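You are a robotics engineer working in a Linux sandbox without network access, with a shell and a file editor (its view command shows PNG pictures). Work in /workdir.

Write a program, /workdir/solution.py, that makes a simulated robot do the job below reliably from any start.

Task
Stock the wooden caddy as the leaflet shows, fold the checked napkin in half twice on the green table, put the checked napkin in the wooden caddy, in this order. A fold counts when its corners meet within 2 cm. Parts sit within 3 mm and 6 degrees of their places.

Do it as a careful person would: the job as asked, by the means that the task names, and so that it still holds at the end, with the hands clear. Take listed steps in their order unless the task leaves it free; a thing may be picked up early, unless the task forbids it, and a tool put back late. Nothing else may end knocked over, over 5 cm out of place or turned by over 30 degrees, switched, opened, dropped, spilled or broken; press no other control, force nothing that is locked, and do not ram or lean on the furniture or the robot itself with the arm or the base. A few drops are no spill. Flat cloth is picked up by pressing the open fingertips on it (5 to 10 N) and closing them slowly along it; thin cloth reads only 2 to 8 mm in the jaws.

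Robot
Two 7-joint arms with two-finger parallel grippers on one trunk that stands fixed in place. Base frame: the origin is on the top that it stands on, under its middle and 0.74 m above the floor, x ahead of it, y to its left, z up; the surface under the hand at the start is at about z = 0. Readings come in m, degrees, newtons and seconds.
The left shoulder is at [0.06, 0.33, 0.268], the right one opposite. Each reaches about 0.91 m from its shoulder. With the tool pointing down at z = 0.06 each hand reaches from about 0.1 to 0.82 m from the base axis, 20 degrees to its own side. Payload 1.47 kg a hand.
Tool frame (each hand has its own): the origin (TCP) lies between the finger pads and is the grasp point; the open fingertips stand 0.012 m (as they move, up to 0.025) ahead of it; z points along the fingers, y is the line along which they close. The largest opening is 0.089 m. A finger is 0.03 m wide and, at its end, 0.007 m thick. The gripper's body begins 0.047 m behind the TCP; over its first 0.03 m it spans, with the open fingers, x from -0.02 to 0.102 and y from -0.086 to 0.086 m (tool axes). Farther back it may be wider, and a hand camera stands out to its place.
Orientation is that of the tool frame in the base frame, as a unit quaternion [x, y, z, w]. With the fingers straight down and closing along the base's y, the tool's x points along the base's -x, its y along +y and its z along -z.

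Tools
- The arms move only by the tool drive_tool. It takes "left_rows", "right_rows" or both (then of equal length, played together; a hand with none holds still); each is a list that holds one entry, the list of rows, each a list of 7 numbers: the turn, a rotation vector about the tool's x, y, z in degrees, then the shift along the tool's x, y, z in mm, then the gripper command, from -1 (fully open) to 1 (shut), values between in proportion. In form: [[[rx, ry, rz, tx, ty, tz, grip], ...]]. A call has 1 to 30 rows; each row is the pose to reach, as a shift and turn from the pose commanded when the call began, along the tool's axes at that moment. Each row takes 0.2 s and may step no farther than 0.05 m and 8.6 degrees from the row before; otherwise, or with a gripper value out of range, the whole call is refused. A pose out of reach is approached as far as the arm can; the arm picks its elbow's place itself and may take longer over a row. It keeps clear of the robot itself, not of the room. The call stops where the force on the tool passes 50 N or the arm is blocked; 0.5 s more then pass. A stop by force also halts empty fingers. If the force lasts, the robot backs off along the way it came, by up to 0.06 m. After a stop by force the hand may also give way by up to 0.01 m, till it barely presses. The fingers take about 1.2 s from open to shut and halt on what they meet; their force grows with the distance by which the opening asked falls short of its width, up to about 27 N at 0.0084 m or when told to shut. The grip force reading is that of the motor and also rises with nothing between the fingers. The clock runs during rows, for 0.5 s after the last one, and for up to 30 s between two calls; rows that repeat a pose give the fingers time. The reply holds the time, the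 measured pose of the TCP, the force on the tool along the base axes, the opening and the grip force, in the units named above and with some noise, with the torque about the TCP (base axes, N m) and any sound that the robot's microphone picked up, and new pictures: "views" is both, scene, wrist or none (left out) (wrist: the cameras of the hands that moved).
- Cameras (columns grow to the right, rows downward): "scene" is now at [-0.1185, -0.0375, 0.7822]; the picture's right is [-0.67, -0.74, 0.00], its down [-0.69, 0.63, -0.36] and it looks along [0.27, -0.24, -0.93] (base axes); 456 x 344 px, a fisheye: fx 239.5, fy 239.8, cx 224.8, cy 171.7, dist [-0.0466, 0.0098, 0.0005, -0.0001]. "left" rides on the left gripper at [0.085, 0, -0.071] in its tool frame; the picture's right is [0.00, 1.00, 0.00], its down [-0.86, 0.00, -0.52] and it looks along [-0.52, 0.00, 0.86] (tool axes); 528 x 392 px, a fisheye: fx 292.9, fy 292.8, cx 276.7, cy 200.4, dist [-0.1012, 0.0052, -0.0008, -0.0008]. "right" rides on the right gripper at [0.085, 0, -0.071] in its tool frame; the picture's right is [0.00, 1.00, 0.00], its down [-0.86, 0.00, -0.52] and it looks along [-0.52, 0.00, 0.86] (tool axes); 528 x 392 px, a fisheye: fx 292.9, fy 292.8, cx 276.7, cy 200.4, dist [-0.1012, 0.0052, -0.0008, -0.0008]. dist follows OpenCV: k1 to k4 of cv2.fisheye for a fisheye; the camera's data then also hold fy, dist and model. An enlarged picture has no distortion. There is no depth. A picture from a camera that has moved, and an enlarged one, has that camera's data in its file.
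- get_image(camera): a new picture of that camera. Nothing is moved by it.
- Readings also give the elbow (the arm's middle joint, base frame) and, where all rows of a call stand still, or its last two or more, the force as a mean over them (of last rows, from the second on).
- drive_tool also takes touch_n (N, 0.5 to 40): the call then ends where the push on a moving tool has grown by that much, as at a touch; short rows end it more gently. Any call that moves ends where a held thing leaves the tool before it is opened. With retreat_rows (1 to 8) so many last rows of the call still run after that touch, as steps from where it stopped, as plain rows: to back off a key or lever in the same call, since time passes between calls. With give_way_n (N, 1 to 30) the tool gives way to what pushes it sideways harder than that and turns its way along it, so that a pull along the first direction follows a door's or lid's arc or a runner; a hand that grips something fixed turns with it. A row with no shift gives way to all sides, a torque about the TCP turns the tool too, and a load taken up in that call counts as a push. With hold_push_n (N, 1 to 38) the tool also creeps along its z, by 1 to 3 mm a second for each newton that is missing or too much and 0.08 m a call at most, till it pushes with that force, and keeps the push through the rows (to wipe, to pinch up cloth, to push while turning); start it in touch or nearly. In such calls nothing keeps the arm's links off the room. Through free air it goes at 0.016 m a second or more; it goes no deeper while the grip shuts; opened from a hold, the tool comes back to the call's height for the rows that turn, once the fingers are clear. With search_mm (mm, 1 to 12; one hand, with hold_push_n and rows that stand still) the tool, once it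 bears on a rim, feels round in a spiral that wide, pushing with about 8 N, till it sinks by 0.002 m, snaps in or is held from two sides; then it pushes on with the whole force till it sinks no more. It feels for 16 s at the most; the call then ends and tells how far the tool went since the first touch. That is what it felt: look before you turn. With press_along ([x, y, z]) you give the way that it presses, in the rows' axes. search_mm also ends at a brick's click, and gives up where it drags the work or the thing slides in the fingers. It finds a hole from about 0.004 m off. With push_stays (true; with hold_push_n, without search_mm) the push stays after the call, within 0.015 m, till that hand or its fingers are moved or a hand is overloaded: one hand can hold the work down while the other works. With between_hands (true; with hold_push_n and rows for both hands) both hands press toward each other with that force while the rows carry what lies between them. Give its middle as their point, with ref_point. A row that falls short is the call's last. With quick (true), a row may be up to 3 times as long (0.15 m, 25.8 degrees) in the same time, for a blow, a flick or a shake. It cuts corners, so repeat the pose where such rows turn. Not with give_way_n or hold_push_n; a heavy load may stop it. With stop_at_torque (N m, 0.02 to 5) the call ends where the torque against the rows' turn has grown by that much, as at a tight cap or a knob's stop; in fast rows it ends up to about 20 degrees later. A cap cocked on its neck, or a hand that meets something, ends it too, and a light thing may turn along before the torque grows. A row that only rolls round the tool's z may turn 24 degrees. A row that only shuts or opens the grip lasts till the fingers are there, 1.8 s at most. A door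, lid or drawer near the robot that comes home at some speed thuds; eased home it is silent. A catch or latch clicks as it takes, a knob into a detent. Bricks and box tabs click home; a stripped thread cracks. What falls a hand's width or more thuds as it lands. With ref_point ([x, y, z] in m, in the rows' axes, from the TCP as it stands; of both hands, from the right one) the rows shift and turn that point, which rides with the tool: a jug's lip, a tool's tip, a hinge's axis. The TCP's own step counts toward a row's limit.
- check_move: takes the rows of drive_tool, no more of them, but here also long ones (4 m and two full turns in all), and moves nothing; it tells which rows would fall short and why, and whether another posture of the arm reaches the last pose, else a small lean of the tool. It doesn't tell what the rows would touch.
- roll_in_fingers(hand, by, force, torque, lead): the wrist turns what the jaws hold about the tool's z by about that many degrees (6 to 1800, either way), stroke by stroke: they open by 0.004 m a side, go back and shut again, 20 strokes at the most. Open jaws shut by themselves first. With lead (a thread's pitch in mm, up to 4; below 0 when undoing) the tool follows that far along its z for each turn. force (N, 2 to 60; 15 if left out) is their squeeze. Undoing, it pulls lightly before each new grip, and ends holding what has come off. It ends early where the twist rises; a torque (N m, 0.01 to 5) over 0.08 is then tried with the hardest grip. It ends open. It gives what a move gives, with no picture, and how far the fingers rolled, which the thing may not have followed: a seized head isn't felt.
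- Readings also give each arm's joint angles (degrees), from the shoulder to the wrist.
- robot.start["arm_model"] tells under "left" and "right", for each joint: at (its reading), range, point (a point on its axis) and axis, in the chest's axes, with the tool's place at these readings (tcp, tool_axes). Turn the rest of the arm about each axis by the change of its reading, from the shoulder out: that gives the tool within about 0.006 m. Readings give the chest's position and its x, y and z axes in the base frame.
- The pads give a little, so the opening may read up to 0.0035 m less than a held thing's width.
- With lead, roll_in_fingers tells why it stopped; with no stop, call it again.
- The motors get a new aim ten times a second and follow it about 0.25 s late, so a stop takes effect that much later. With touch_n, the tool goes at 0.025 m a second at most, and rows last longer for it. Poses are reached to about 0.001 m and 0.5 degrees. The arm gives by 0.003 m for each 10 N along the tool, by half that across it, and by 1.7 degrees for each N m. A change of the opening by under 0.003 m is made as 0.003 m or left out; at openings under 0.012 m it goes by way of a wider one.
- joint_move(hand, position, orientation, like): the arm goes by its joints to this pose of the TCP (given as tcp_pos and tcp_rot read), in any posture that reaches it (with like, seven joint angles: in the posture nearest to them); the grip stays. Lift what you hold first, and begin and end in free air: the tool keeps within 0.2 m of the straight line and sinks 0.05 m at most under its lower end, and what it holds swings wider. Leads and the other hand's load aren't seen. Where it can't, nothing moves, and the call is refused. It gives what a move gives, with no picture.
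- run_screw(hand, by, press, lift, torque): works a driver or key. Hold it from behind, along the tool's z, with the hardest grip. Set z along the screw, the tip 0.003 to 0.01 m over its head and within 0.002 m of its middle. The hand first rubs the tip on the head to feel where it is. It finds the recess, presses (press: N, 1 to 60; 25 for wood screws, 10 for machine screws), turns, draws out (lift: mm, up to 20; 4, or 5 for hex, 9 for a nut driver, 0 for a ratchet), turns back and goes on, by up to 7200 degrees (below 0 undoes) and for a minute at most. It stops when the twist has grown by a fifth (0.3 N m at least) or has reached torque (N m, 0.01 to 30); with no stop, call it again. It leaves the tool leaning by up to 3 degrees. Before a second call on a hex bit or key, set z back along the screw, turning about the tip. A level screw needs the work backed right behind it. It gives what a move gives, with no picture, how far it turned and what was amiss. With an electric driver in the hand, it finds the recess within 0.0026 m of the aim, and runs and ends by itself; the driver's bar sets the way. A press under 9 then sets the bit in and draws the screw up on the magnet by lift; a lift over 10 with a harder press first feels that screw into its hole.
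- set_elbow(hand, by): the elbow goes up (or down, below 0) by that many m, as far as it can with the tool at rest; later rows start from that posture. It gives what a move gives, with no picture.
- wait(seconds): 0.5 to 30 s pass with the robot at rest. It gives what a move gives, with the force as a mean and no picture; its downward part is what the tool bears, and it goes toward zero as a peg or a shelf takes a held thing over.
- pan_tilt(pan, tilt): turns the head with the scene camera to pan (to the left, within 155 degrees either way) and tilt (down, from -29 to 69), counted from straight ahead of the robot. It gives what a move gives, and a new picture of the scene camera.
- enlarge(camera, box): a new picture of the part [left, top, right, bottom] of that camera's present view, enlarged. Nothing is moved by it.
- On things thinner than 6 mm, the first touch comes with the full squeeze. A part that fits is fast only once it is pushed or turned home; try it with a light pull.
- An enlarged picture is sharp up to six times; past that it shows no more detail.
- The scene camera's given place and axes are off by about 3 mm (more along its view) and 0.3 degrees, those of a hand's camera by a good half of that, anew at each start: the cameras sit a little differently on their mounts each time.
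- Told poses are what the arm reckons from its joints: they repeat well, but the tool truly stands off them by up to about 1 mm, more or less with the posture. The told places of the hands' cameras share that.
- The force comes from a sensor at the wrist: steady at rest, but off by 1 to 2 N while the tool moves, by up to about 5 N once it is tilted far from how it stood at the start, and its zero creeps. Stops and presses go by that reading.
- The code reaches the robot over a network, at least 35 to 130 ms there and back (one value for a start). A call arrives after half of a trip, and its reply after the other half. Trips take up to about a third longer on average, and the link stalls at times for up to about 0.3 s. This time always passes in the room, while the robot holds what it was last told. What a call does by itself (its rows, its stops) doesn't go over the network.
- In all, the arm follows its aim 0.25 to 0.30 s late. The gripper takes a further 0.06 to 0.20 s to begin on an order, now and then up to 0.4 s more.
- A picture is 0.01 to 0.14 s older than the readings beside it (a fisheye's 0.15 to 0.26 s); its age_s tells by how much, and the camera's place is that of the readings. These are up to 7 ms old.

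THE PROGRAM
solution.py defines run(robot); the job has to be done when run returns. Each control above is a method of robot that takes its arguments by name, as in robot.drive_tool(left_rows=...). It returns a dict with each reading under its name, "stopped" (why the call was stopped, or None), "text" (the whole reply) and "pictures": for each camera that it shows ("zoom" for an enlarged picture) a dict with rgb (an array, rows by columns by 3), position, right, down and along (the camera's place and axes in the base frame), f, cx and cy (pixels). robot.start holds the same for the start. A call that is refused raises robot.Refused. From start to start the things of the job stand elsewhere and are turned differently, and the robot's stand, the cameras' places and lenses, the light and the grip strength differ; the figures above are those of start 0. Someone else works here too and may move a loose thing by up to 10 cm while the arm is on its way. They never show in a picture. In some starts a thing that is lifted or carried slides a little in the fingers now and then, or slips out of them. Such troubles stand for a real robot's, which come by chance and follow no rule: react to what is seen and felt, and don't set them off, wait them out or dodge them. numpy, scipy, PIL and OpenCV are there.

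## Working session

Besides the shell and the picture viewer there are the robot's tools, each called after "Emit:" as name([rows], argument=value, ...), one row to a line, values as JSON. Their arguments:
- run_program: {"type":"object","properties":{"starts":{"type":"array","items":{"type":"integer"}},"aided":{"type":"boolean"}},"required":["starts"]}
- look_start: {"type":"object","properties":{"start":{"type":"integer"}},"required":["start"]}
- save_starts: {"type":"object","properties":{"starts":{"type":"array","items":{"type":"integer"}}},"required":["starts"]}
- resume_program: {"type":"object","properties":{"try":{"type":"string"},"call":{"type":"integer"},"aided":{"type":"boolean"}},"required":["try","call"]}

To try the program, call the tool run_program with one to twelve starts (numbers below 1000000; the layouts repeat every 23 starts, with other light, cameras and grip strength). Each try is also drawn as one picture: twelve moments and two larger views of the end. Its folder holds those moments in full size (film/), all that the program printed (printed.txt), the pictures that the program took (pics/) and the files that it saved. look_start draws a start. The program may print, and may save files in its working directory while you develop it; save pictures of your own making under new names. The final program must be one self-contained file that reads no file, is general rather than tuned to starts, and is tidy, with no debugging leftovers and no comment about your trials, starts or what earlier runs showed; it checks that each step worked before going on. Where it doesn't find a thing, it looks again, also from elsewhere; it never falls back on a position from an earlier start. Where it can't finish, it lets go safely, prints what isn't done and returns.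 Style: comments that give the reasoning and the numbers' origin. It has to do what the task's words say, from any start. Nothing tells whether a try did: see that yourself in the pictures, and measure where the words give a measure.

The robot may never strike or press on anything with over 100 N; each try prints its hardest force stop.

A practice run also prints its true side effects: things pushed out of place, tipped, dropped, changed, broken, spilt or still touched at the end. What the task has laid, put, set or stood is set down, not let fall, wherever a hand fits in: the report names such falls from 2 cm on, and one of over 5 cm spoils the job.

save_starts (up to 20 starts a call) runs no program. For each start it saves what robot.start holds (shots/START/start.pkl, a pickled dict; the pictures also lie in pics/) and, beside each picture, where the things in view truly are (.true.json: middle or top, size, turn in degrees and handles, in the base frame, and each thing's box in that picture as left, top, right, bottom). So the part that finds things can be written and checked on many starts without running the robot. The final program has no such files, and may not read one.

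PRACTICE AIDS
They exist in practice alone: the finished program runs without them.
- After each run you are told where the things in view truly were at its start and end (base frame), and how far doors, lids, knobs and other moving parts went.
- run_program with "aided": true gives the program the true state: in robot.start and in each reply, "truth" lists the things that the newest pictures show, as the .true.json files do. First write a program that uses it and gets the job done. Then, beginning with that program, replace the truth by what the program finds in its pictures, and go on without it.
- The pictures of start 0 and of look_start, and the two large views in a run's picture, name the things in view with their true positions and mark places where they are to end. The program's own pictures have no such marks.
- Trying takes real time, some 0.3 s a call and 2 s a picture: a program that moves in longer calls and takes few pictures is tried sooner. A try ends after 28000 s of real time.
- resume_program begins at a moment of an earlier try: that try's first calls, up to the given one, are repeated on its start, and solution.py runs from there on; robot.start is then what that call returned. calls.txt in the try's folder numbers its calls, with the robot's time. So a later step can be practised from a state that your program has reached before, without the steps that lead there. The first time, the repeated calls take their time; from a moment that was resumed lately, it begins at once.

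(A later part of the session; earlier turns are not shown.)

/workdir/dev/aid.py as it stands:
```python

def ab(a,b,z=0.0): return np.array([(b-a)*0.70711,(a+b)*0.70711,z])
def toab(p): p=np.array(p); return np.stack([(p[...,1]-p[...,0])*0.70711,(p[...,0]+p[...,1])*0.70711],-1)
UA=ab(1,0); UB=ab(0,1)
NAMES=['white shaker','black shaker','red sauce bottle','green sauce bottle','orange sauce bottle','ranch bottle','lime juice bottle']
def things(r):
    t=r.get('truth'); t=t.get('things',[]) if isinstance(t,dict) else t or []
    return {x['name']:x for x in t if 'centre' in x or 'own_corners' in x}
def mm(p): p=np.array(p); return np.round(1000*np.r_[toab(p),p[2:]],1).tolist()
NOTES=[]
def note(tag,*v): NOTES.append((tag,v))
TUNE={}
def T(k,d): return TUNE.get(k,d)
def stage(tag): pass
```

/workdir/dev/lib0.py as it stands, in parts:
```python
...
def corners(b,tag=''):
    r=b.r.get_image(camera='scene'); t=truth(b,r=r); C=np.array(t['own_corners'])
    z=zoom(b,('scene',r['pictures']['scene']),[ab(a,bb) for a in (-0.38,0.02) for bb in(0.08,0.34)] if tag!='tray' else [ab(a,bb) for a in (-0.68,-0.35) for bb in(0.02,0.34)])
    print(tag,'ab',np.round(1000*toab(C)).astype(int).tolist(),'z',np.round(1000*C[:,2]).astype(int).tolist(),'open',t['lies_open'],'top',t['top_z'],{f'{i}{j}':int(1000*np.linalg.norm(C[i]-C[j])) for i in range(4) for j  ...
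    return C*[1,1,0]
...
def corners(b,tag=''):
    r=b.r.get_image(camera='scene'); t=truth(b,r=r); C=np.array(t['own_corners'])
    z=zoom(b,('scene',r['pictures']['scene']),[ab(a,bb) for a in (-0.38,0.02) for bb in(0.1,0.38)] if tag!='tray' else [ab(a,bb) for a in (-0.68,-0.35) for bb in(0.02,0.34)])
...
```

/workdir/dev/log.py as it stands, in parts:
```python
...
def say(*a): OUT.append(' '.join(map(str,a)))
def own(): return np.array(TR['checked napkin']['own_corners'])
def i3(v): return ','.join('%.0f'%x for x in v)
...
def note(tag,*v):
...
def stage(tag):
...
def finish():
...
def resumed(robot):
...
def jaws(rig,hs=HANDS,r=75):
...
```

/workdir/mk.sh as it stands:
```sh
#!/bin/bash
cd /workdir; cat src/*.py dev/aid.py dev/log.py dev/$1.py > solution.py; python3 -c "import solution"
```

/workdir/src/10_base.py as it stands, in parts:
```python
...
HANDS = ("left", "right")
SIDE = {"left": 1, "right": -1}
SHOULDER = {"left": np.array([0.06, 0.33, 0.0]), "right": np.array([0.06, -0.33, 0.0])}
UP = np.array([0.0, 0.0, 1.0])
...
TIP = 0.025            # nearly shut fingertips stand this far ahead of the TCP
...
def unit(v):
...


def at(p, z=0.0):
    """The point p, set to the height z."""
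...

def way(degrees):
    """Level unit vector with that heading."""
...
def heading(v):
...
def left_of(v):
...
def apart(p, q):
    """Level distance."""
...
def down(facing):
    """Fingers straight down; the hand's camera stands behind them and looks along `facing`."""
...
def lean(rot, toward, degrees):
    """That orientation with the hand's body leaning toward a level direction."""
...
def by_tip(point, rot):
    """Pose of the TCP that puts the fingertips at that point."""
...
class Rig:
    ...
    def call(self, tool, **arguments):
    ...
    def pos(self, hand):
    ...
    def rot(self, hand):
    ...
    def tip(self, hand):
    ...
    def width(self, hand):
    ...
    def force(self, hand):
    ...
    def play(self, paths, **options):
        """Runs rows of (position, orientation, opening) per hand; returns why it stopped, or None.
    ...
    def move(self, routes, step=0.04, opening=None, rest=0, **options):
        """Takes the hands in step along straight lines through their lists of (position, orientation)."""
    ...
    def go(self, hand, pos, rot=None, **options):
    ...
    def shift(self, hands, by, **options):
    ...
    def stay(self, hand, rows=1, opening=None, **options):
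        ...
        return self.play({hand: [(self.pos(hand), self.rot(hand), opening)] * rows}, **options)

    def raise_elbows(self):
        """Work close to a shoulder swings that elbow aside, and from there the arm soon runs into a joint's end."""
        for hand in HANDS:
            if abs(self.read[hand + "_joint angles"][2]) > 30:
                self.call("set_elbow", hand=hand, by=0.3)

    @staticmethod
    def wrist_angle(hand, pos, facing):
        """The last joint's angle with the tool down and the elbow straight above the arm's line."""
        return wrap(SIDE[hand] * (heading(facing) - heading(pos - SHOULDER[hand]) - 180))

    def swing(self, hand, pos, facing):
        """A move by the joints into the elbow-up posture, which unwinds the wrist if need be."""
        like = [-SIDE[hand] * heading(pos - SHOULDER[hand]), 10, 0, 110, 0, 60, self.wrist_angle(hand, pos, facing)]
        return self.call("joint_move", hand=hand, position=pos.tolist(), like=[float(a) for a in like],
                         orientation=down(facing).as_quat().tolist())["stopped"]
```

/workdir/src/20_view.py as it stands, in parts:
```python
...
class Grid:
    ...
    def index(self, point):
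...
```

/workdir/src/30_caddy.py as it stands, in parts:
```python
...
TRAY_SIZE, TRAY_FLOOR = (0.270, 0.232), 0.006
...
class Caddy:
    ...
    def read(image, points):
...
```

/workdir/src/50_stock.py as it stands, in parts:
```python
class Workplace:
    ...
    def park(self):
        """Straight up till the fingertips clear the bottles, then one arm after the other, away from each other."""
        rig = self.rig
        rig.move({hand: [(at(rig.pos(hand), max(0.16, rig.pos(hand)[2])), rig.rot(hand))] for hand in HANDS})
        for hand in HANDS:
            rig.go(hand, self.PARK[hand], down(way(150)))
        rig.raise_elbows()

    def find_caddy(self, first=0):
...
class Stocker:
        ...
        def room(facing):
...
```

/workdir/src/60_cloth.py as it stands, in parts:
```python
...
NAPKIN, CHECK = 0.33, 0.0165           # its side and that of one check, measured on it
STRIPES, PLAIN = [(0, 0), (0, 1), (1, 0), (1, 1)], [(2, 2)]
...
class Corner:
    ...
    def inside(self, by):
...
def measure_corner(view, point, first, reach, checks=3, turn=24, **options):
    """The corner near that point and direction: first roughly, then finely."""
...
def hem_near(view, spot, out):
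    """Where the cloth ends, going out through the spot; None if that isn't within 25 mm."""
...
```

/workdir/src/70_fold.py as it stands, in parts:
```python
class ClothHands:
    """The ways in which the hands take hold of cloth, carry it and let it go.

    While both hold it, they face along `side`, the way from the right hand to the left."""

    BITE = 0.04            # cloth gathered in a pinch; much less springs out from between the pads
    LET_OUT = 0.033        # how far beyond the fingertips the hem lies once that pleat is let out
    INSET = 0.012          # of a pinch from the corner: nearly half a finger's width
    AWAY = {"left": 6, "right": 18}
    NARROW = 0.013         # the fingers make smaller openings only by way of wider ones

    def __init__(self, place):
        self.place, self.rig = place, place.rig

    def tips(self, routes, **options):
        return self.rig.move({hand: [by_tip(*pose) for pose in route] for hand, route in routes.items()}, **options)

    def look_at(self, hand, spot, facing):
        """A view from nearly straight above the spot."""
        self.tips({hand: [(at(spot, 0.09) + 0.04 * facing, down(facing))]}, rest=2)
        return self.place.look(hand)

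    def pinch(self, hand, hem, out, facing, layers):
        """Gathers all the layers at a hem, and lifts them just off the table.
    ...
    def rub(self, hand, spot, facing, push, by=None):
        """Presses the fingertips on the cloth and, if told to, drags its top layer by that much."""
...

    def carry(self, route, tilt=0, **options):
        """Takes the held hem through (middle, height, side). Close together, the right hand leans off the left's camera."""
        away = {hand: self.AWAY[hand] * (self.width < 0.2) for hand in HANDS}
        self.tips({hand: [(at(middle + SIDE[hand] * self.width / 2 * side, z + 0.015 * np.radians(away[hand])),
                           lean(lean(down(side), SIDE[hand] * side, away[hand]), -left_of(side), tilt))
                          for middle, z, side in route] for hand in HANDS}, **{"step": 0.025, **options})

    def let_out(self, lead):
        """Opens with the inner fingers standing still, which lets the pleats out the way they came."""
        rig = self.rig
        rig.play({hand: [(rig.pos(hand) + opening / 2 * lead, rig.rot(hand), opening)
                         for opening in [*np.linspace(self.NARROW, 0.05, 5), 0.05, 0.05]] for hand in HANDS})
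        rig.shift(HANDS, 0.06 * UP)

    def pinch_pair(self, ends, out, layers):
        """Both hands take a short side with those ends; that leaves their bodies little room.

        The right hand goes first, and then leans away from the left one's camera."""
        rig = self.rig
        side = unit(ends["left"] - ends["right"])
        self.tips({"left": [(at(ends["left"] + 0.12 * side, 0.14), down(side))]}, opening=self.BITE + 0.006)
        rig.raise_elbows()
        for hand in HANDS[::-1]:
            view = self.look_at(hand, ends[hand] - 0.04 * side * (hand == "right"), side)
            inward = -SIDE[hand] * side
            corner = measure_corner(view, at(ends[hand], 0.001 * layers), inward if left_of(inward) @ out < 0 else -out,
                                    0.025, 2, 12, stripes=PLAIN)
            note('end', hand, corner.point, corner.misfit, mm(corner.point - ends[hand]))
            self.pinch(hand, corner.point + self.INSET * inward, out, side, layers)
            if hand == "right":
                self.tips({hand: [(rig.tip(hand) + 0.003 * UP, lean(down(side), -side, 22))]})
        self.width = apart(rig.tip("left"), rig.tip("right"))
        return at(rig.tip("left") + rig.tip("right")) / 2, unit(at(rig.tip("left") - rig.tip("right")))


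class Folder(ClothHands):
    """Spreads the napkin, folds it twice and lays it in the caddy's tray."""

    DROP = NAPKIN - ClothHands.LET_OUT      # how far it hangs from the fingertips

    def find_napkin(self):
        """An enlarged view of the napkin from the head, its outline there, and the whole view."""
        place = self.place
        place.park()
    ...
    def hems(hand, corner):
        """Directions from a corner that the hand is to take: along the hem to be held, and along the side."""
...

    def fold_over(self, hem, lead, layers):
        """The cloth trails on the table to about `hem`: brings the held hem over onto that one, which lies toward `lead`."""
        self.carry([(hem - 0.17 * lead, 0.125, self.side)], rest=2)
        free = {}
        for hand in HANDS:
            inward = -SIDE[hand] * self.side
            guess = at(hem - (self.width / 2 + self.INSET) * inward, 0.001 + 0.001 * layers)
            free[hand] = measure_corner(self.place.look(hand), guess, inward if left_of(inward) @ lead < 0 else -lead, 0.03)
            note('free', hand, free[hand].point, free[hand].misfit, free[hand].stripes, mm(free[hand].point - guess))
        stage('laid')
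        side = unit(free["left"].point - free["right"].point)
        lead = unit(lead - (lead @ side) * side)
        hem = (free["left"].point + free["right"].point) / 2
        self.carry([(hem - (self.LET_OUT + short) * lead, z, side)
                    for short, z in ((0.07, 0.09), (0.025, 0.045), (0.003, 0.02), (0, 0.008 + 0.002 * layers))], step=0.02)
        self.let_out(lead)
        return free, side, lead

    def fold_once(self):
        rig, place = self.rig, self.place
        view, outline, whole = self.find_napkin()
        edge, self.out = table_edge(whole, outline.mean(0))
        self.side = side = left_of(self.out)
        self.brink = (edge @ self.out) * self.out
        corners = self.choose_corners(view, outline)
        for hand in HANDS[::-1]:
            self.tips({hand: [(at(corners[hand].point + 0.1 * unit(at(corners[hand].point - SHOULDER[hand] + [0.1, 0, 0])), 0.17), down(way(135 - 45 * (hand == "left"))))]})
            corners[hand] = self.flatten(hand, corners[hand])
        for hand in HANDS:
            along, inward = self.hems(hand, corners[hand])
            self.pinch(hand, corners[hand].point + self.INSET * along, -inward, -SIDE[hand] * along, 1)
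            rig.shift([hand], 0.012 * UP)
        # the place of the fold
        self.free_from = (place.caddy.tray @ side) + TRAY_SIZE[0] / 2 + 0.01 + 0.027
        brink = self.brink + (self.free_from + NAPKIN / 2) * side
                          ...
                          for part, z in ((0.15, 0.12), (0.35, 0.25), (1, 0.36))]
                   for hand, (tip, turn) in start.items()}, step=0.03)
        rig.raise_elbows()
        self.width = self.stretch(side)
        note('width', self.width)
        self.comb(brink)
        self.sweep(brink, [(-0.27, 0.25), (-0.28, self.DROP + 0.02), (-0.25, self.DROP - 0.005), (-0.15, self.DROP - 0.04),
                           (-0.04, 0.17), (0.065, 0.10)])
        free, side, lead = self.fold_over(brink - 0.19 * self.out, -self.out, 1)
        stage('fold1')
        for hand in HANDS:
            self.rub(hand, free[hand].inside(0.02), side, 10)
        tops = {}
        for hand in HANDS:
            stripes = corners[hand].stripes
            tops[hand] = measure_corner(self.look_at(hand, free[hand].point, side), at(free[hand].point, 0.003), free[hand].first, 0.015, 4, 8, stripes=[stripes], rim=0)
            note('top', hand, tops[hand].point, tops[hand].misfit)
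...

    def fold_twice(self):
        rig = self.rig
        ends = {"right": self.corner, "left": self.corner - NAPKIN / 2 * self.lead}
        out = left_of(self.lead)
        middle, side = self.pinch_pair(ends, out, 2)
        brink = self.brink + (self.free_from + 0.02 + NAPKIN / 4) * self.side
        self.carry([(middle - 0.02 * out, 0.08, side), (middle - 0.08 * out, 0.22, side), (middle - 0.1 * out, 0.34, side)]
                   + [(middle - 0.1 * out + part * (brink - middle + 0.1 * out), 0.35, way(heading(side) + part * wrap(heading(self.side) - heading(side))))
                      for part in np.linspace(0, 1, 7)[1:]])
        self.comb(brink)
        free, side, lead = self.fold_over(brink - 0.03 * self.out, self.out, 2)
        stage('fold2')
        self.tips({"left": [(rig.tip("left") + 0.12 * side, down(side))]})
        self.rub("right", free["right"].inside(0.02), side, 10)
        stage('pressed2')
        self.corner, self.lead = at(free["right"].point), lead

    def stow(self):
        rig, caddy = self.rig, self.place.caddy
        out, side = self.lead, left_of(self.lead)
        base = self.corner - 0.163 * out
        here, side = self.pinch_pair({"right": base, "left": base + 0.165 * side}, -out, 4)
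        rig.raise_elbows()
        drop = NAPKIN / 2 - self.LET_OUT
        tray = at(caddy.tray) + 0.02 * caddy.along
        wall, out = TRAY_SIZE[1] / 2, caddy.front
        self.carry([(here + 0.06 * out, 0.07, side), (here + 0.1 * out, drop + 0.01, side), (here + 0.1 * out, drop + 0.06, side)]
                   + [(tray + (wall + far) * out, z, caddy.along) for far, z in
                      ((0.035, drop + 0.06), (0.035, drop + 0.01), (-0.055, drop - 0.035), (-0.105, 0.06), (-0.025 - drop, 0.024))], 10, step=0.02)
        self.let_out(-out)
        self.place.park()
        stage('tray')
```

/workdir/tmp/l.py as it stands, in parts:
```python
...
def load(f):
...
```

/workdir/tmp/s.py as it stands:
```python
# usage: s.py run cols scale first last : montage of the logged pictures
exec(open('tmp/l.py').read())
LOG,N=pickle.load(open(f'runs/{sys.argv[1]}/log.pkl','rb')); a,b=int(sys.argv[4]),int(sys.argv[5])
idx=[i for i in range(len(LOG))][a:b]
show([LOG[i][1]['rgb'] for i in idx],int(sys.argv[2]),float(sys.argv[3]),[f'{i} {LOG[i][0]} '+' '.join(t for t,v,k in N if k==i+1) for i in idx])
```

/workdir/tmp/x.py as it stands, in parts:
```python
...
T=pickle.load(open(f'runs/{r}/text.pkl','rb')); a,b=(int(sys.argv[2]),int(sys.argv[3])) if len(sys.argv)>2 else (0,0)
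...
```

```bash
cd /workdir && cat > tmp/j.py <<'E'
exec(open('tmp/l.py').read())
import re,os
r=sys.argv[1]; T=pickle.load(open(f'runs/{r}/text.pkl','rb')); hs=sys.argv[2]
def g(t,k):
    m=re.search(k+r': (\[.*?\])',t); return np.array(eval(m.group(1))) if m else None
for i in eval('np.r_['+sys.argv[3]+']'):
    t=T[i-1]
    if t[0] in('get_image','enlarge'): continue
    print(i,t[0][:5],' '.join(f"{h[0]}{[round(x) for x in p]} J{[round(x) for x in j]} w{w*1000:.1f} e{[round(x) for x in mm(g(t[3],h+'_elbow'))[:2]]}" for h,(p,j,w) in t[4].items() if h[0] in hs))
E
python3 tmp/j.py 038_start47 r 15:36; python3 tmp/j.py 038_start47 lr 97:104;  python3 tmp/x.py 038_start47 101 101 | cut -c1-400; python3 tmp/j.py 038_start48 lr 33:56 | cut -c1-150; python3 tmp/s.py 038_start48 6 0.6 6 24; cp tmp/a.png tmp/b.png;  python3 tmp/s.py 038_start47 6 0.6 19 31
```

```text
15 drive r[-551, 43, 340] J[-31, -25, 20, 121, 8, 82, 17] w88.8 e[-195, -192]
16 pan_t r[-551, 43, 340] J[-31, -25, 20, 121, 8, 82, 17] w88.8 e[-195, -192]
17 wait r[-551, 43, 340] J[-31, -25, 20, 121, 8, 82, 17] w88.8 e[-195, -192]
20 drive r[-131, 114, 194] J[-6, -60, 61, 141, 50, 83, 72] w88.8 e[-58, -305]
21 drive r[-113, 48, 123] J[8, -71, 67, 155, 62, 82, 84] w88.8 e[-73, -376]
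23 drive r[-134, 43, 33] J[17, -24, 70, 166, 47, 32, 98] w12.8 e[-183, -261]
24 drive r[-134, 43, 27] J[15, -22, 73, 166, 47, 30, 98] w12.8 e[-185, -249]
25 drive r[-130, 4, 27] J[45, -20, 49, 173, 37, 26, 111] w12.8 e[-236, -261]
26 drive r[-130, 3, 75] J[50, -37, 41, 172, 35, 43, 112] w12.8 e[-252, -337]
27 drive r[-106, -11, 115] J[54, -45, 40, 167, 33, 55, 113] w12.8 e[-270, -374]
29 drive r[-124, -12, 33] J[55, -24, 41, 174, 34, 28, 113] w12.8 e[-256, -277]
30 drive r[-124, -12, 26] J[54, -21, 42, 174, 34, 25, 113] w12.8 e[-253, -265]
31 drive r[-109, -48, 26] J[71, -24, 36, 178, 33, 26, 124] w12.8 e[-284, -276]
32 drive r[-110, -49, 76] J[73, -42, 30, 176, 28, 45, 125] w12.8 e[-327, -345]
33 drive r[-81, -55, 116] J[70, -46, 35, 169, 30, 56, 144] w12.8 e[-324, -368]
35 drive r[-81, -55, 116] J[70, -46, 35, 169, 30, 56, 144] w12.8 e[-324, -368]
97 drive l[-316, 326, 26] J[170, -50, -121, 107, -48, 63, -64] w2.8 e[16, 450] r[-310, 184, 32] J[126, 22, -73, 153, 99, 16, 96] w8.8 e[-161, -122]
98 drive l[-309, 325, 30] J[163, -46, -119, 117, -53, 52, -60] w2.8 e[44, 455] r[-310, 184, 32] J[126, 22, -73, 153, 99, 16, 96] w8.8 e[-161, -122]
100 drive l[-178, 370, 377] J[83, -32, -38, 116, -20, 85, 4] w2.8 e[266, 375] r[-319, 371, 378] J[174, -37, -112, 63, -16, 97, 99] w8.8 e[-395, -34]
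101 drive l[-177, 396, 368] J[82, -33, -41, 116, -21, 83, 1] w2.8 e[270, 378] r[-321, 390, 372] J[175, -51, -93, 57, -37, 104, 108] w8.8 e[-417, -3]
102 drive l[-175, 171, 152] J[92, -17, -30, 147, -15, 43, 27] w2.8 e[201, 324] r[-316, 170, 154] J[115, -63, -76, 139, -46, 70, 116] w8.8 e[-533, -232]
101 drive_tool {} [21, 21] l[-177, 396, 368]w2.8 r[-321, 390, 372]w8.8 right hand out of reach, approached as far as the arm can: row 2 (row 2: joint 1 at its end (1 is at the shoulder); short by 0.005 m and 0.0 degrees) / hardest press of base, trunk or arm so far: 80 N / stops so far: 1
33 drive l[-24, 213, 24] J[59, -20, 4, 179, 4, 20, -80] w46.4 e[243, 285] r[-111, -3, 105] J[51, -43, 40, 168, 34, 52, 114] w13.6 e[-260, -364]
34 drive l[-41, 212, 26] J[58, -18, 4, 177, 2, 18, -80] w2.4 e[230, 281] r[-111, -3, 105] J[51, -43, 41, 168, 34, 52, 114] w13.6 e[-260, -364]
35 drive l[-40, 212, 32] J[58, -18, 3, 175, 3, 24, -81] w2.4 e[233, 283] r[-111, -3, 105] J[51, -43, 40, 168, 34, 52, 114] w13.6 e[-260, -364]
37 drive l[-39, 213, 44] J[58, -22, 3, 175, 3, 28, -81] w2.4 e[254, 288] r[-111, -3, 105] J[51, -43, 40, 168, 34, 52, 114] w13.6 e[-260, -364]
38 drive l[-40, 213, 44] J[58, -22, 3, 175, 3, 28, -81] w2.4 e[253, 287] r[-128, -2, 31] J[52, -22, 42, 174, 33, 26, 125] w45.5 e[-250, -267]
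39 drive l[-40, 213, 44] J[58, -22, 3, 175, 3, 28, -81] w2.4 e[253, 287] r[-127, 1, 25] J[51, -19, 43, 174, 32, 23, 125] w46.0 e[-246, -253]
40 drive l[-40, 213, 44] J[58, -22, 3, 175, 3, 28, -81] w2.4 e[253, 287] r[-132, 15, 27] J[48, -18, 44, 173, 30, 21, 126] w2.0 e[-242, -248]
41 drive l[-40, 213, 44] J[58, -22, 3, 175, 3, 28, -81] w2.4 e[253, 287] r[-133, 16, 32] J[47, -19, 41, 172, 29, 26, 123] w2.0 e[-243, -250]
43 drive l[-40, 213, 44] J[58, -22, 3, 175, 3, 28, -81] w2.4 e[253, 287] r[-133, 15, 45] J[48, -23, 40, 171, 30, 31, 123] w2.0 e[-247, -272]
44 drive l[-40, 300, 385] J[26, -46, 7, 128, 5, 98, -13] w2.4 e[355, 211] r[-320, 301, 385] J[29, 5, 12, 86, -1, 90, 86] w2.0 e[-286, -117]
45 drive l[-36, 300, 385] J[26, -47, 7, 128, 5, 98, -14] w2.4 e[358, 211] r[-324, 302, 385] J[29, 5, 11, 86, -1, 90, 85] w2.0 e[-286, -115]
46 drive l[-32, 300, 384] J[26, -48, 7, 129, 5, 99, -14] w2.4 e[361, 209] r[-327, 301, 385] J[28, 5, 11, 86, -1, 90, 85] w2.0 e[-287, -116]
47 drive l[-28, 300, 385] J[26, -49, 7, 129, 5, 99, -14] w2.4 e[364, 209] r[-331, 302, 385] J[28, 5, 11, 85, -1, 90, 84] w2.0 e[-288, -115]
48 drive l[-24, 300, 385] J[26, -49, 6, 130, 5, 100, -14] w2.4 e[366, 208] r[-336, 301, 384] J[28, 5, 11, 85, -1, 90, 84] w2.0 e[-288, -115]
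49 drive l[-20, 300, 385] J[26, -50, 6, 130, 5, 100, -14] w2.4 e[370, 207] r[-339, 302, 384] J[28, 5, 11, 85, -1, 90, 83] w2.0 e[-289, -114]
50 drive l[-23, 90, 126] J[45, -38, 43, 160, 31, 54, 17] w2.4 e[340, 240] r[-341, 91, 126] J[26, -28, 7, 161, 4, 46, 73] w2.0 e[-240, -274]
51 drive l[-22, 440, 124] J[23, -33, -17, 164, -12, 49, -28] w2.4 e[307, 245] r[-337, 442, 124] J[32, 38, 10, 80, -7, 62, 88] w2.0 e[-315, 28]
52 drive l[-22, 354, 150] J[30, -48, -5, 168, -4, 60, -16] w2.4 e[371, 232] r[-337, 356, 149] J[29, 20, 11, 105, -4, 56, 86] w2.0 e[-307, -45]
```

View /workdir/tmp/b.png

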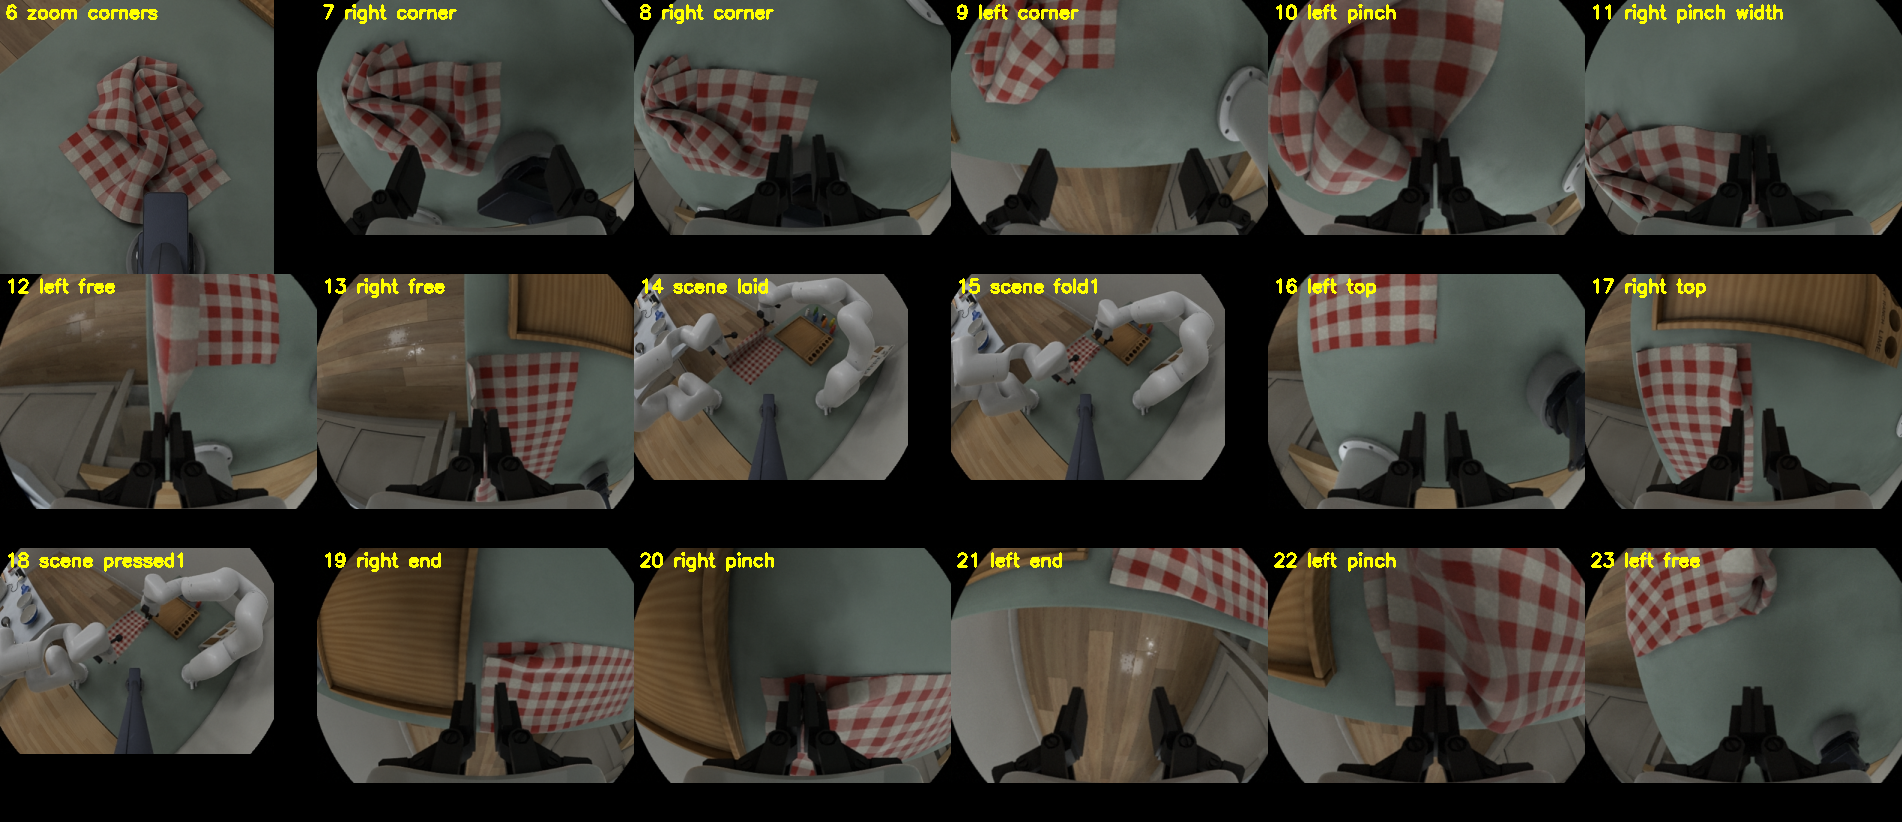

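View /workdir/tmp/a.png

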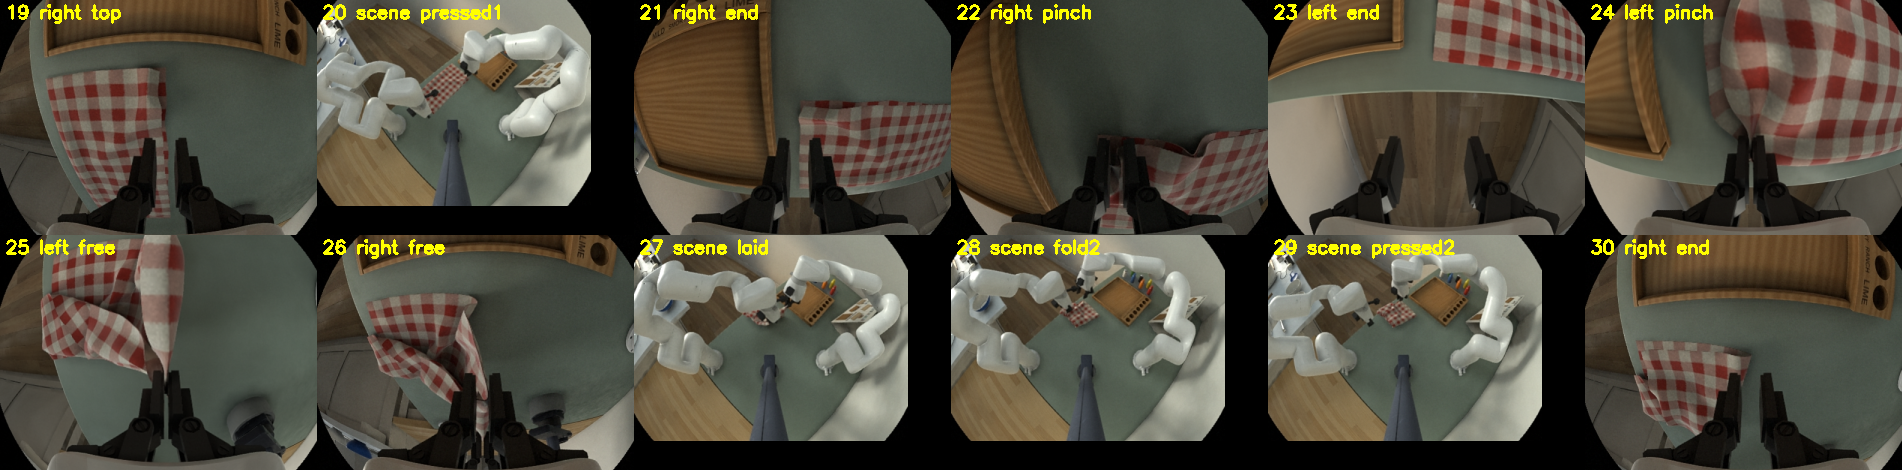

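```bash
cd /workdir && python3 - <<'E'
s=open('src/10_base.py').read()
a=s.index('    def raise_elbows'); b=s.index('    @staticmethod\n    def wrist_angle')
s=s[:a]+s[b:]
a=s.index('    def swing(')
s=s[:a]+'''    def swing(self, hand, pos, facing, aside=0):
        """A move by the joints into the elbow-up posture, which unwinds the wrist if need be.

        Straight moves let the elbow drift, at last into a joint's end. `aside` turns it outward, in degrees."""
        like = [aside - SIDE[hand] * heading(pos - SHOULDER[hand]), 10, -aside, 110, 0, 60,
                self.wrist_angle(hand, pos, facing)]
        return self.call("joint_move", hand=hand, position=pos.tolist(), like=[float(a) for a in like],
                         orientation=down(facing).as_quat().tolist())["stopped"]
'''
open('src/10_base.py','w').write(s)
s=open('src/50_stock.py').read()
s=s.replace("        rig.raise_elbows()\n","")
open('src/50_stock.py','w').write(s)
s=open('src/70_fold.py').read()
s=s.replace("        rig.raise_elbows()\n","")
s=s.replace("(at(spot, 0.09) + 0.04 * facing, down(facing))","(at(spot, 0.07) + 0.01 * facing, down(facing))")
a=s.index('    def carry('); b=s.index('    def let_out')
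s=s[:a]+'''    def carry(self, route, **options):
        """Takes the held hem through (middle, height, side). Close together, the hands lean apart."""
        close = self.width < 0.2
        self.tips({hand: [(at(middle + SIDE[hand] * self.width / 2 * side, z + 0.015 * close * np.radians(self.AWAY[hand])),
                           lean(down(-side if close else side), SIDE[hand] * side, close * self.AWAY[hand]))
                          for middle, z, side in route] for hand in HANDS}, **{"step": 0.025, **options})

'''+s[b:]
s=s.replace('{"left": 6, "right": 18}','{"left": 14, "right": 5}')
s=s.replace("def let_out(self, lead):","def let_out(self, lead, hands=HANDS):").replace("0.05, 0.05]] for hand in HANDS})\n        rig.shift(HANDS,","0.05, 0.05]] for hand in hands})\n        rig.shift(hands,")
a=s.index('    def pinch_pair('); b=s.index('class Folder')
s=s[:a]+'''    def pinch_pair(self, ends, out, layers):
        """Both hands take a short side with those ends; that leaves their bodies little room.

        The left hand goes first, and then leans away from the right one's camera."""
        rig = self.rig
        side = unit(ends["left"] - ends["right"])
        rig.move({hand: [(at(rig.pos(hand), 0.17), rig.rot(hand))] for hand in HANDS}, opening=self.BITE + 0.006)
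        rig.swing("right", at(ends["right"] - 0.05 * side, 0.2), -side)
        rig.swing("left", at(ends["left"] + 0.06 * side, 0.2), -side)
        for hand in HANDS:
            view = self.look_at(hand, ends[hand], -side)
            inward = -SIDE[hand] * side
            corner = measure_corner(view, at(ends[hand], 0.001 * layers), inward if left_of(inward) @ out < 0 else -out,
                                    0.025, 2, 12, stripes=PLAIN)
            note('end', hand, corner.point, corner.misfit, mm(corner.point - ends[hand]))
            self.pinch(hand, corner.point + self.INSET * inward, out, -side, layers)
            if hand == "left":
                self.tips({hand: [(rig.tip(hand) + 0.003 * UP, lean(down(-side), side, 18))]})
        self.width = apart(rig.tip("left"), rig.tip("right"))
        note('width', self.width)
        return at(rig.tip("left") + rig.tip("right")) / 2, unit(at(rig.tip("left") - rig.tip("right")))


'''+s[b:]
s=s.replace("def fold_over(self, hem, lead, layers):","def fold_over(self, hem, lead, side, layers):").replace("0.125, self.side)], rest=2)","0.125, side)], rest=2)").replace("inward = -SIDE[hand] * self.side","inward = -SIDE[hand] * side")
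s=s.replace("self.fold_over(brink - 0.19 * self.out, -self.out, 1)","self.fold_over(brink - 0.19 * self.out, -self.out, side, 1)")
s=s.replace('''self.tips({hand: [(at(corners[hand].point + 0.1 * unit(at(corners[hand].point - SHOULDER[hand] + [0.1, 0, 0])), 0.17), down(way(135 - 45 * (hand == "left"))))]})''',
'''rig.swing(hand, at(corners[hand].point + 0.1 * unit(at(corners[hand].point - SHOULDER[hand] + [0.2, 0, 0])), 0.17),
                      -SIDE[hand] * self.hems(hand, corners[hand])[0], 30 * (hand == "right"))''')
a=s.index('    def fold_twice(')
s=s[:a]+'''    def fold_twice(self):
        rig = self.rig
        ends = {"right": self.corner, "left": self.corner - NAPKIN / 2 * self.lead}
        lead = left_of(self.lead) * np.sign(left_of(self.lead) @ -self.side)
        self.rub("right", ends["left"] + 0.025 * self.lead - 0.018 * lead, self.side, 10)
        middle, side = self.pinch_pair(ends, lead, 2)
        self.carry([(middle - far * lead, z, side) for far, z in
                    ((0.015, 0.08), (0.06, 0.22), (0.03, self.DROP + 0.02), (-0.02, self.DROP + 0.02), (0.01, self.DROP - 0.005), (0.11, self.DROP - 0.04),
                     (0.2, 0.17), (0.285, 0.10))])
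        free, side, lead = self.fold_over(middle - 0.03 * lead, lead, side, 2)
        stage('fold2')
        self.tips({"left": [(at(rig.tip("left") + 0.12 * side, 0.15), down(-side))]})
        self.rub("right", free["right"].inside(0.02), -side, 10)
        stage('pressed2')
        self.corner, self.lead = at(free["right"].point), lead

    def stow(self):
        rig, caddy = self.rig, self.place.caddy
        lead, facing = -self.lead, left_of(self.lead) * np.sign(left_of(self.lead) @ -self.out)
        rig.go("left", self.place.PARK["left"] + [-0.05, 0.12, 0])
        hem = at(self.corner + 0.16 * lead - 0.08 * facing, 0.005)
        hem = hem_near(self.look_at("right", hem, facing), hem, lead)
        self.pinch("right", hem, lead, facing, 4)
        here = at(rig.tip("right"))
        drop = NAPKIN / 2 - self.LET_OUT
        tray = at(caddy.tray)
        wall, out = TRAY_SIZE[1] / 2, caddy.front
        self.tips({"right": [(at(here - far * lead, z), down(facing)) for far, z in ((0.02, 0.07), (0.06, drop + 0.01), (0.06, drop + 0.06))]
                   + [(at(tray + (wall + far) * out, z), lean(down(-caddy.along), out, tilt)) for far, z, tilt in
                      ((0.035, drop + 0.06, 0), (0.035, drop + 0.01, 0), (-0.055, drop - 0.035, 3), (-0.105, 0.06, 8), (-0.025 - drop, 0.022, 10))]}, step=0.02)
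        self.let_out(-out, ["right"])
        self.place.park()
        stage('tray')
'''
open('src/70_fold.py','w').write(s)
E
cat > dev/e7.py <<'E'
def run(robot):
    w,f=resumed(robot); rig=w.rig; C=own()*[1,1,0]
    f.out,f.side=UB,UA; f.brink=0.375*UB; f.free_from=-0.348; f.corner=(C[1]+C[2])/2; f.lead=left_of(unit(C[0]-C[1]))
    try: f.fold_twice(); f.stow()
    except Exception: say(traceback.format_exc()[-600:])
    finish()
E
./mk.sh e7
```

```text
(no output)
```

Emit:
resume_program(try="runs/036_start44", call=76, aided=true)

```text
start 44: the program ran to its end; ended at 221 s after 54 calls; force stops 0; side effects: none; picture: runs/039_start44/film.png
truly, at the start (base frame, m): white shaker middle [0.717, -0.297, 0.048], turned 135.0 degrees; black shaker middle [0.674, -0.419, 0.048], turned 135.0 degrees; red sauce bottle middle [0.552, -0.462, 0.055], turned 135.0 degrees; green sauce bottle middle [0.729, -0.364, 0.055], turned 135.0 degrees; orange sauce bottle middle [0.607, -0.407, 0.055], turned 135.0 degrees; ranch bottle middle [0.662, -0.352, 0.055], turned 135.0 degrees; lime juice bottle middle [0.619, -0.474, 0.055], turned 135.0 degrees; checked napkin middle [0.194, 0.027, 0.014], its own corners [[0.247, 0.031, 0.001], [0.231, -0.056, 0.004], [0.12, -0.092, 0.001], [0.168, 0.155, 0.001]], 35% lying open; green table top [0.214, -0.26, 0.0], turned 135.0 degrees; wooden caddy top [0.508, -0.227, 0.006], turned 135.0 degrees; table caddy leaflet middle [0.334, -0.637, 0.133], turned 153.0 degrees; wooden caddy middle [0.486, -0.249, 0.015], turned 135.0 degrees; bottle board middle [0.654, -0.4, 0.004], turned 135.0 degrees
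truly, at the end (base frame, m): white shaker middle [0.717, -0.297, 0.048], turned 135.0 degrees; black shaker middle [0.674, -0.419, 0.048], turned 135.0 degrees; red sauce bottle middle [0.552, -0.462, 0.055], turned 135.0 degrees; green sauce bottle middle [0.729, -0.364, 0.055], turned 135.0 degrees; orange sauce bottle middle [0.607, -0.407, 0.055], turned 135.0 degrees; ranch bottle middle [0.662, -0.352, 0.055], turned 135.0 degrees; lime juice bottle middle [0.619, -0.474, 0.055], turned 135.0 degrees; checked napkin middle [0.511, -0.219, 0.013], its own corners [[0.596, -0.155, 0.014], [0.425, -0.214, 0.03], [0.634, -0.203, 0.007], [0.625, -0.197, 0.009]], 27% lying open; green table top [0.214, -0.26, 0.0], turned 135.0 degrees; wooden caddy top [0.508, -0.227, 0.006], turned 135.0 degrees; wooden caddy middle [0.486, -0.249, 0.015], turned 135.0 degrees; soup bowl middle [0.368, 0.679, 0.194], turned -135.0 degrees; table caddy leaflet middle [0.334, -0.637, 0.133], turned 153.0 degrees; bottle board middle [0.654, -0.4, 0.004], turned 135.0 degrees
el(0.16 -9,-17) lw2.8 er(0.16 -5,3) rw2.4 D120 TOUCH@24 TOUCH@25 TOUCH@26 f(0:1,39 0.81 -16,-10) f(3:0,1 0.33 2,14) TOUCH@30 TOUCH@31 TOUCH@32 
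 fold2@33 3-0 35,-97,0 2-1 -103,-175,-7 | 
 pressed2@38 3-0 34,-96,0 2-1 -112,-178,-11 | rw7.3 
 tray@54 3-0 -50,-9,-5 2-1 -140,156,-23 |
```

```bash
cd /workdir && python3 tmp/j.py 039_start44 lr 7:27 | cut -c1-150; python3 tmp/el.py - 1 | tail -1; python3 tmp/s.py 039_start44 4 0.85 0 12
```

```text
7 joint l[27, 172, 170] J[115, -72, -34, 168, -32, 82, 66] w45.5 e[252, 534] r[-346, 136, 200] J[39, -25, -6, 146, -3, 59, -12] w45.8 e[-274, -268]
8 joint l[-335, 412, 200] J[32, 15, -2, 102, 0, 62, 78] w45.5 e[67, 306] r[-346, 136, 200] J[39, -25, -6, 146, -3, 59, -12] w45.8 e[-274, -268]
9 drive l[-337, 341, 95] J[37, 21, 1, 113, -1, 46, 86] w45.5 e[38, 296] r[-346, 136, 200] J[39, -25, -6, 146, -3, 59, -12] w45.8 e[-274, -268]
11 drive l[-332, 321, 34] J[38, 29, 2, 112, -1, 44, 88] w45.5 e[5, 295] r[-346, 136, 200] J[39, -25, -6, 146, -3, 59, -12] w45.8 e[-274, -268]
12 drive l[-333, 320, 24] J[39, 30, 1, 112, -1, 41, 88] w46.5 e[1, 296] r[-346, 136, 200] J[39, -25, -6, 146, -3, 59, -12] w45.8 e[-274, -268]
13 drive l[-320, 321, 26] J[39, 31, 1, 109, -1, 49, 88] w3.5 e[-4, 295] r[-346, 136, 200] J[39, -25, -6, 146, -3, 59, -12] w45.8 e[-274, -268]
14 drive l[-313, 320, 30] J[38, 25, 2, 120, 0, 36, 87] w2.8 e[21, 294] r[-346, 136, 200] J[39, -25, -6, 146, -3, 59, -12] w45.8 e[-274, -268]
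16 drive l[-312, 328, 32] J[23, 27, 11, 117, 19, 41, 66] w2.4 e[22, 333] r[-346, 136, 200] J[39, -25, -6, 146, -3, 59, -12] w45.8 e[-273, -267]
17 drive l[-312, 328, 32] J[23, 27, 11, 117, 19, 41, 66] w2.4 e[22, 333] r[-344, 176, 95] J[40, -5, -6, 147, -1, 38, -12] w45.8 e[-283, -167]
19 drive l[-312, 328, 32] J[23, 27, 11, 117, 19, 41, 66] w2.4 e[22, 333] r[-333, 201, 33] J[40, 9, -4, 144, 9, 28, -20] w45.8 e[-288, -94]
20 drive l[-312, 328, 32] J[23, 27, 11, 117, 19, 41, 66] w2.4 e[21, 334] r[-334, 201, 24] J[40, 10, -4, 144, 9, 27, -19] w47.3 e[-288, -86]
21 drive l[-312, 328, 32] J[23, 27, 11, 117, 19, 41, 66] w2.4 e[21, 334] r[-319, 202, 26] J[37, 11, -1, 142, 19, 30, -28] w2.8 e[-292, -86]
22 drive l[-312, 328, 32] J[23, 27, 11, 117, 19, 41, 66] w2.4 e[21, 334] r[-314, 200, 30] J[44, 9, -5, 145, 1, 27, -8] w2.4 e[-281, -96]
24 drive l[-126, 319, 213] J[20, -26, 6, 145, 19, 67, 64] w2.4 e[264, 235] r[-129, 189, 210] J[52, -14, 14, 136, 2, 54, 18] w2.4 e[-267, -216]
25 drive l[-27, 314, 128] J[19, -42, 3, 169, 19, 60, 57] w2.4 e[331, 204] r[-30, 184, 126] J[56, 2, 23, 134, -5, 40, 37] w2.4 e[-244, -137]
26 drive l[-112, 319, 154] J[20, -24, 8, 153, 20, 57, 61] w2.4 e[252, 240] r[-114, 189, 150] J[52, -8, 17, 140, 1, 43, 22] w2.4 e[-260, -185]
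19 129 [ 0. -1.  2.] [ 0. -0. -1.]; 20 129 [ 0. -0.  2.] [-1. -4.  8.]; 21 126 [ 0. -0.  2.] [-0. -2.  9.]; 22 128 [ 0. -0.  2.] [ 0.  0. -0.]; 24 130 [1. 3. 3.] [-1. -3. -4.]; 25 130 [2. 4. 4.] [-1. -4. -5.]; 26 131 [3. 5. 6.] [-3. -5. -6.]; 30 132 [4. 3. 8.] [-3. -3. -8.]; 31 132 [4. 4. 8.] [-4. -4. -8.]; 32 132 [4. 4. 7.] [-3. -3. -7.]; 
```

View /workdir/tmp/a.png

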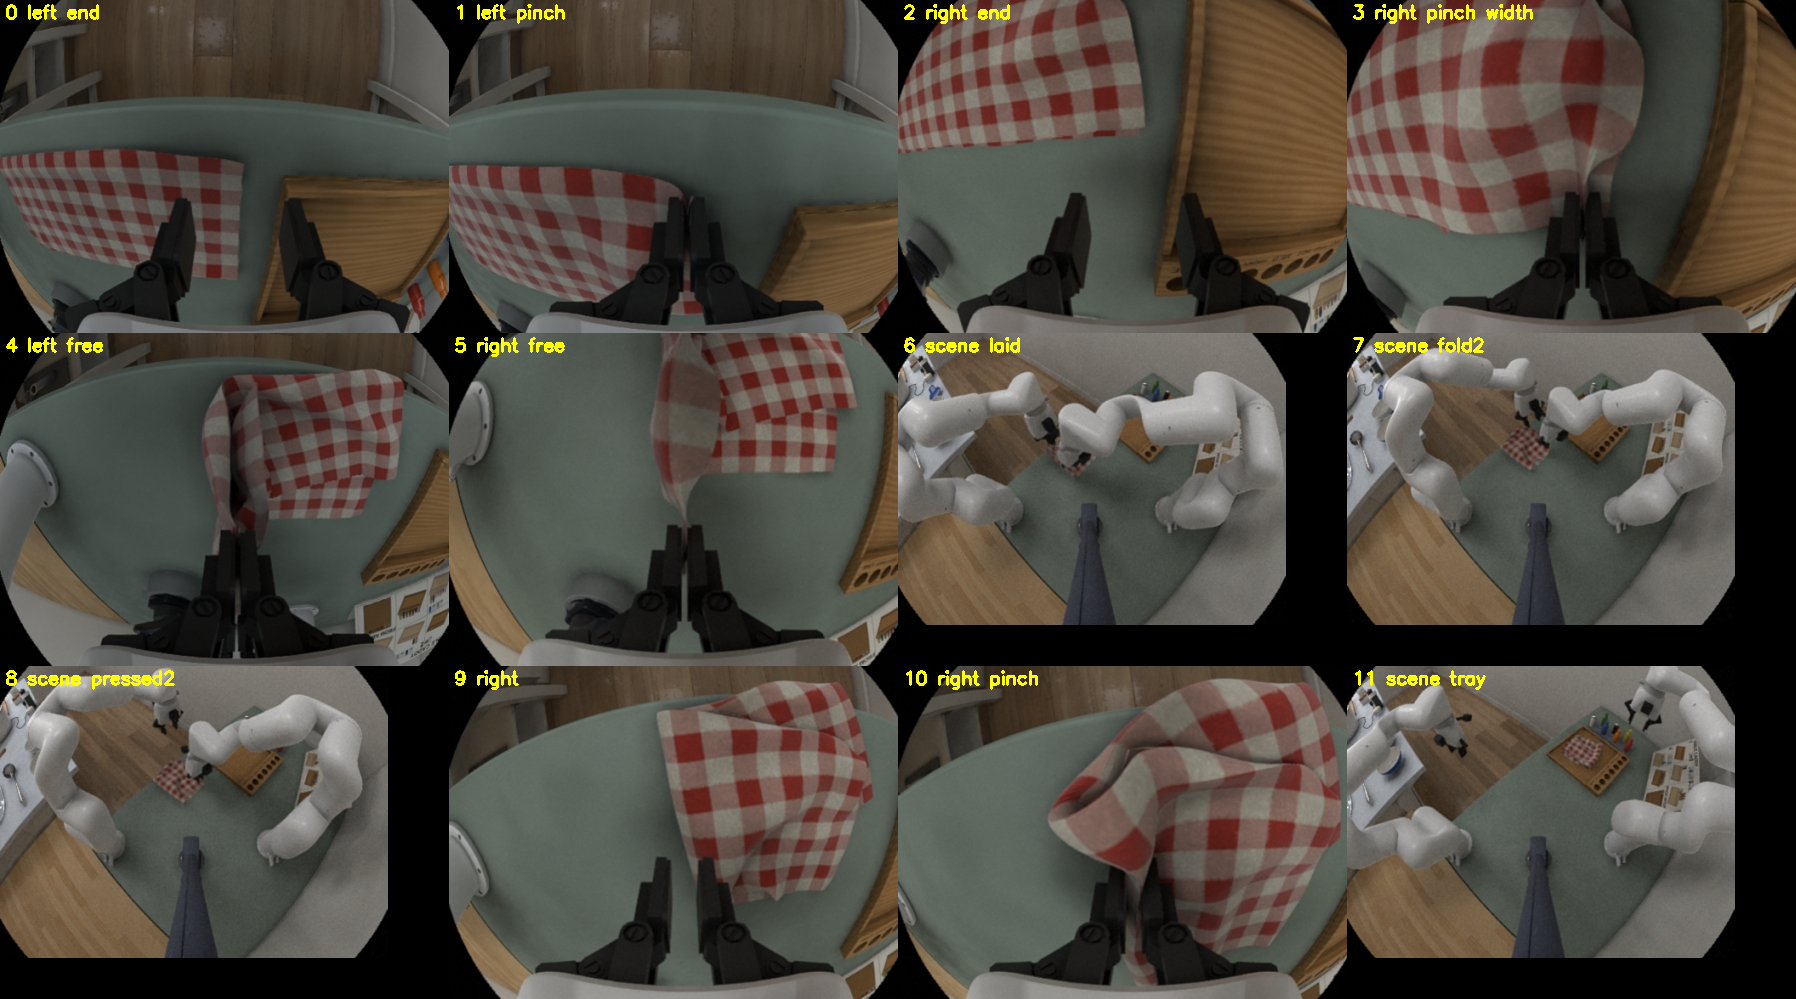

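```bash
cd /workdir && cat > dev/e6.py <<'E'
def pinchx(f,hand,ks,out,facing,inward,rise=0.0035,bite=0.04,gap=0.006,push=8,n=10,pin=1.0,inset=0.012,cap=12,zoom=True):
    rig=f.rig; wide=bite+gap
    rig.call('get_image',camera='scene'); C=own()[list(ks)]*[1,1,0]
    hem=(C@out).max()*out+((C@inward).max()+inset-0.003)*inward
    def rot(o): return lean(down(facing),out,min(cap,np.degrees(rise/(o+0.009))))
    spot=hem+(wide/2-bite)*out
    f.tips({hand:[(at(spot,z),rot(wide)) for z in (0.05,0.018,0.005+rise)]},opening=wide,rest=2)
    F0,T0=rig.force(hand),np.array(rig.read[hand+'_wrist_torque'])
    def cop():
        F=rig.force(hand)-F0; Tq=np.array(rig.read[hand+'_wrist_torque'])-T0
        r=np.array([(-TIP*F[0]-Tq[1])/F[2],(Tq[0]-TIP*F[1])/F[2],0]); return r@out,r@facing,F[2]
    rig.stay(hand,7,hold_push_n=push); c=cop()
    s=f'{hand[0]} d{i3(mm(C[0]-C[1])[:2])} cop{c[0]*1000:.0f},{c[1]*1000:.0f}'
    tip,give=rig.tip(hand),rig.rot(hand)*rot(wide).inv()
    rows=[(*by_tip(tip-pin*(wide-o)/2*out,give*rot(o)),o) for o in np.linspace(wide,0.013,n)[1:]]
    if zoom:
        rig.play({hand:rows},hold_push_n=push); jaws(rig,[hand],60); rows=rows[-1:]
    rig.play({hand:rows+[(*rows[-1][:2],0)]*2},hold_push_n=push); w0=rig.width(hand)
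    t0=rig.tip(hand); f.tips({hand:[(at(t0,0.01),down(facing)),(at(t0-0.01*out,0.06),down(facing))]},rest=2)
    if zoom: jaws(rig,[hand],60)
    rig.call('get_image',camera='scene'); Z=own()[list(ks),2]-rig.tip(hand)[2]
    say(s,f'W{w0*1000:.1f}>{rig.width(hand)*1000:.1f} z{i3(Z*1000)}\n')
    f.tips({hand:[(at(t0,0.03),down(facing)),(at(t0,0.01),down(facing))]},step=0.02); f.let_out(out,[hand])
def run(robot):
    w,f=resumed(robot); rig=w.rig
    rig.move({h:[(at(rig.pos(h),0.16),down(UA))] for h in HANDS}); rig.swing('left',ab(-0.08,0.2,0.16),UA)
    for kw in VAR:
        say(kw or '')
        pinchx(f,'right',(2,1),-UB,UA,UA,**kw); pinchx(f,'left',(3,0),-UB,UA,-UA,**kw,zoom=False)
    finish()
VAR=[{},{'rise':0.002},{'rise':0.005},{'bite':0.05},{'bite':0.05,'push':5},{'bite':0.05,'inset':0.02}]
E
./mk.sh e6
```

```text
(no output)
```

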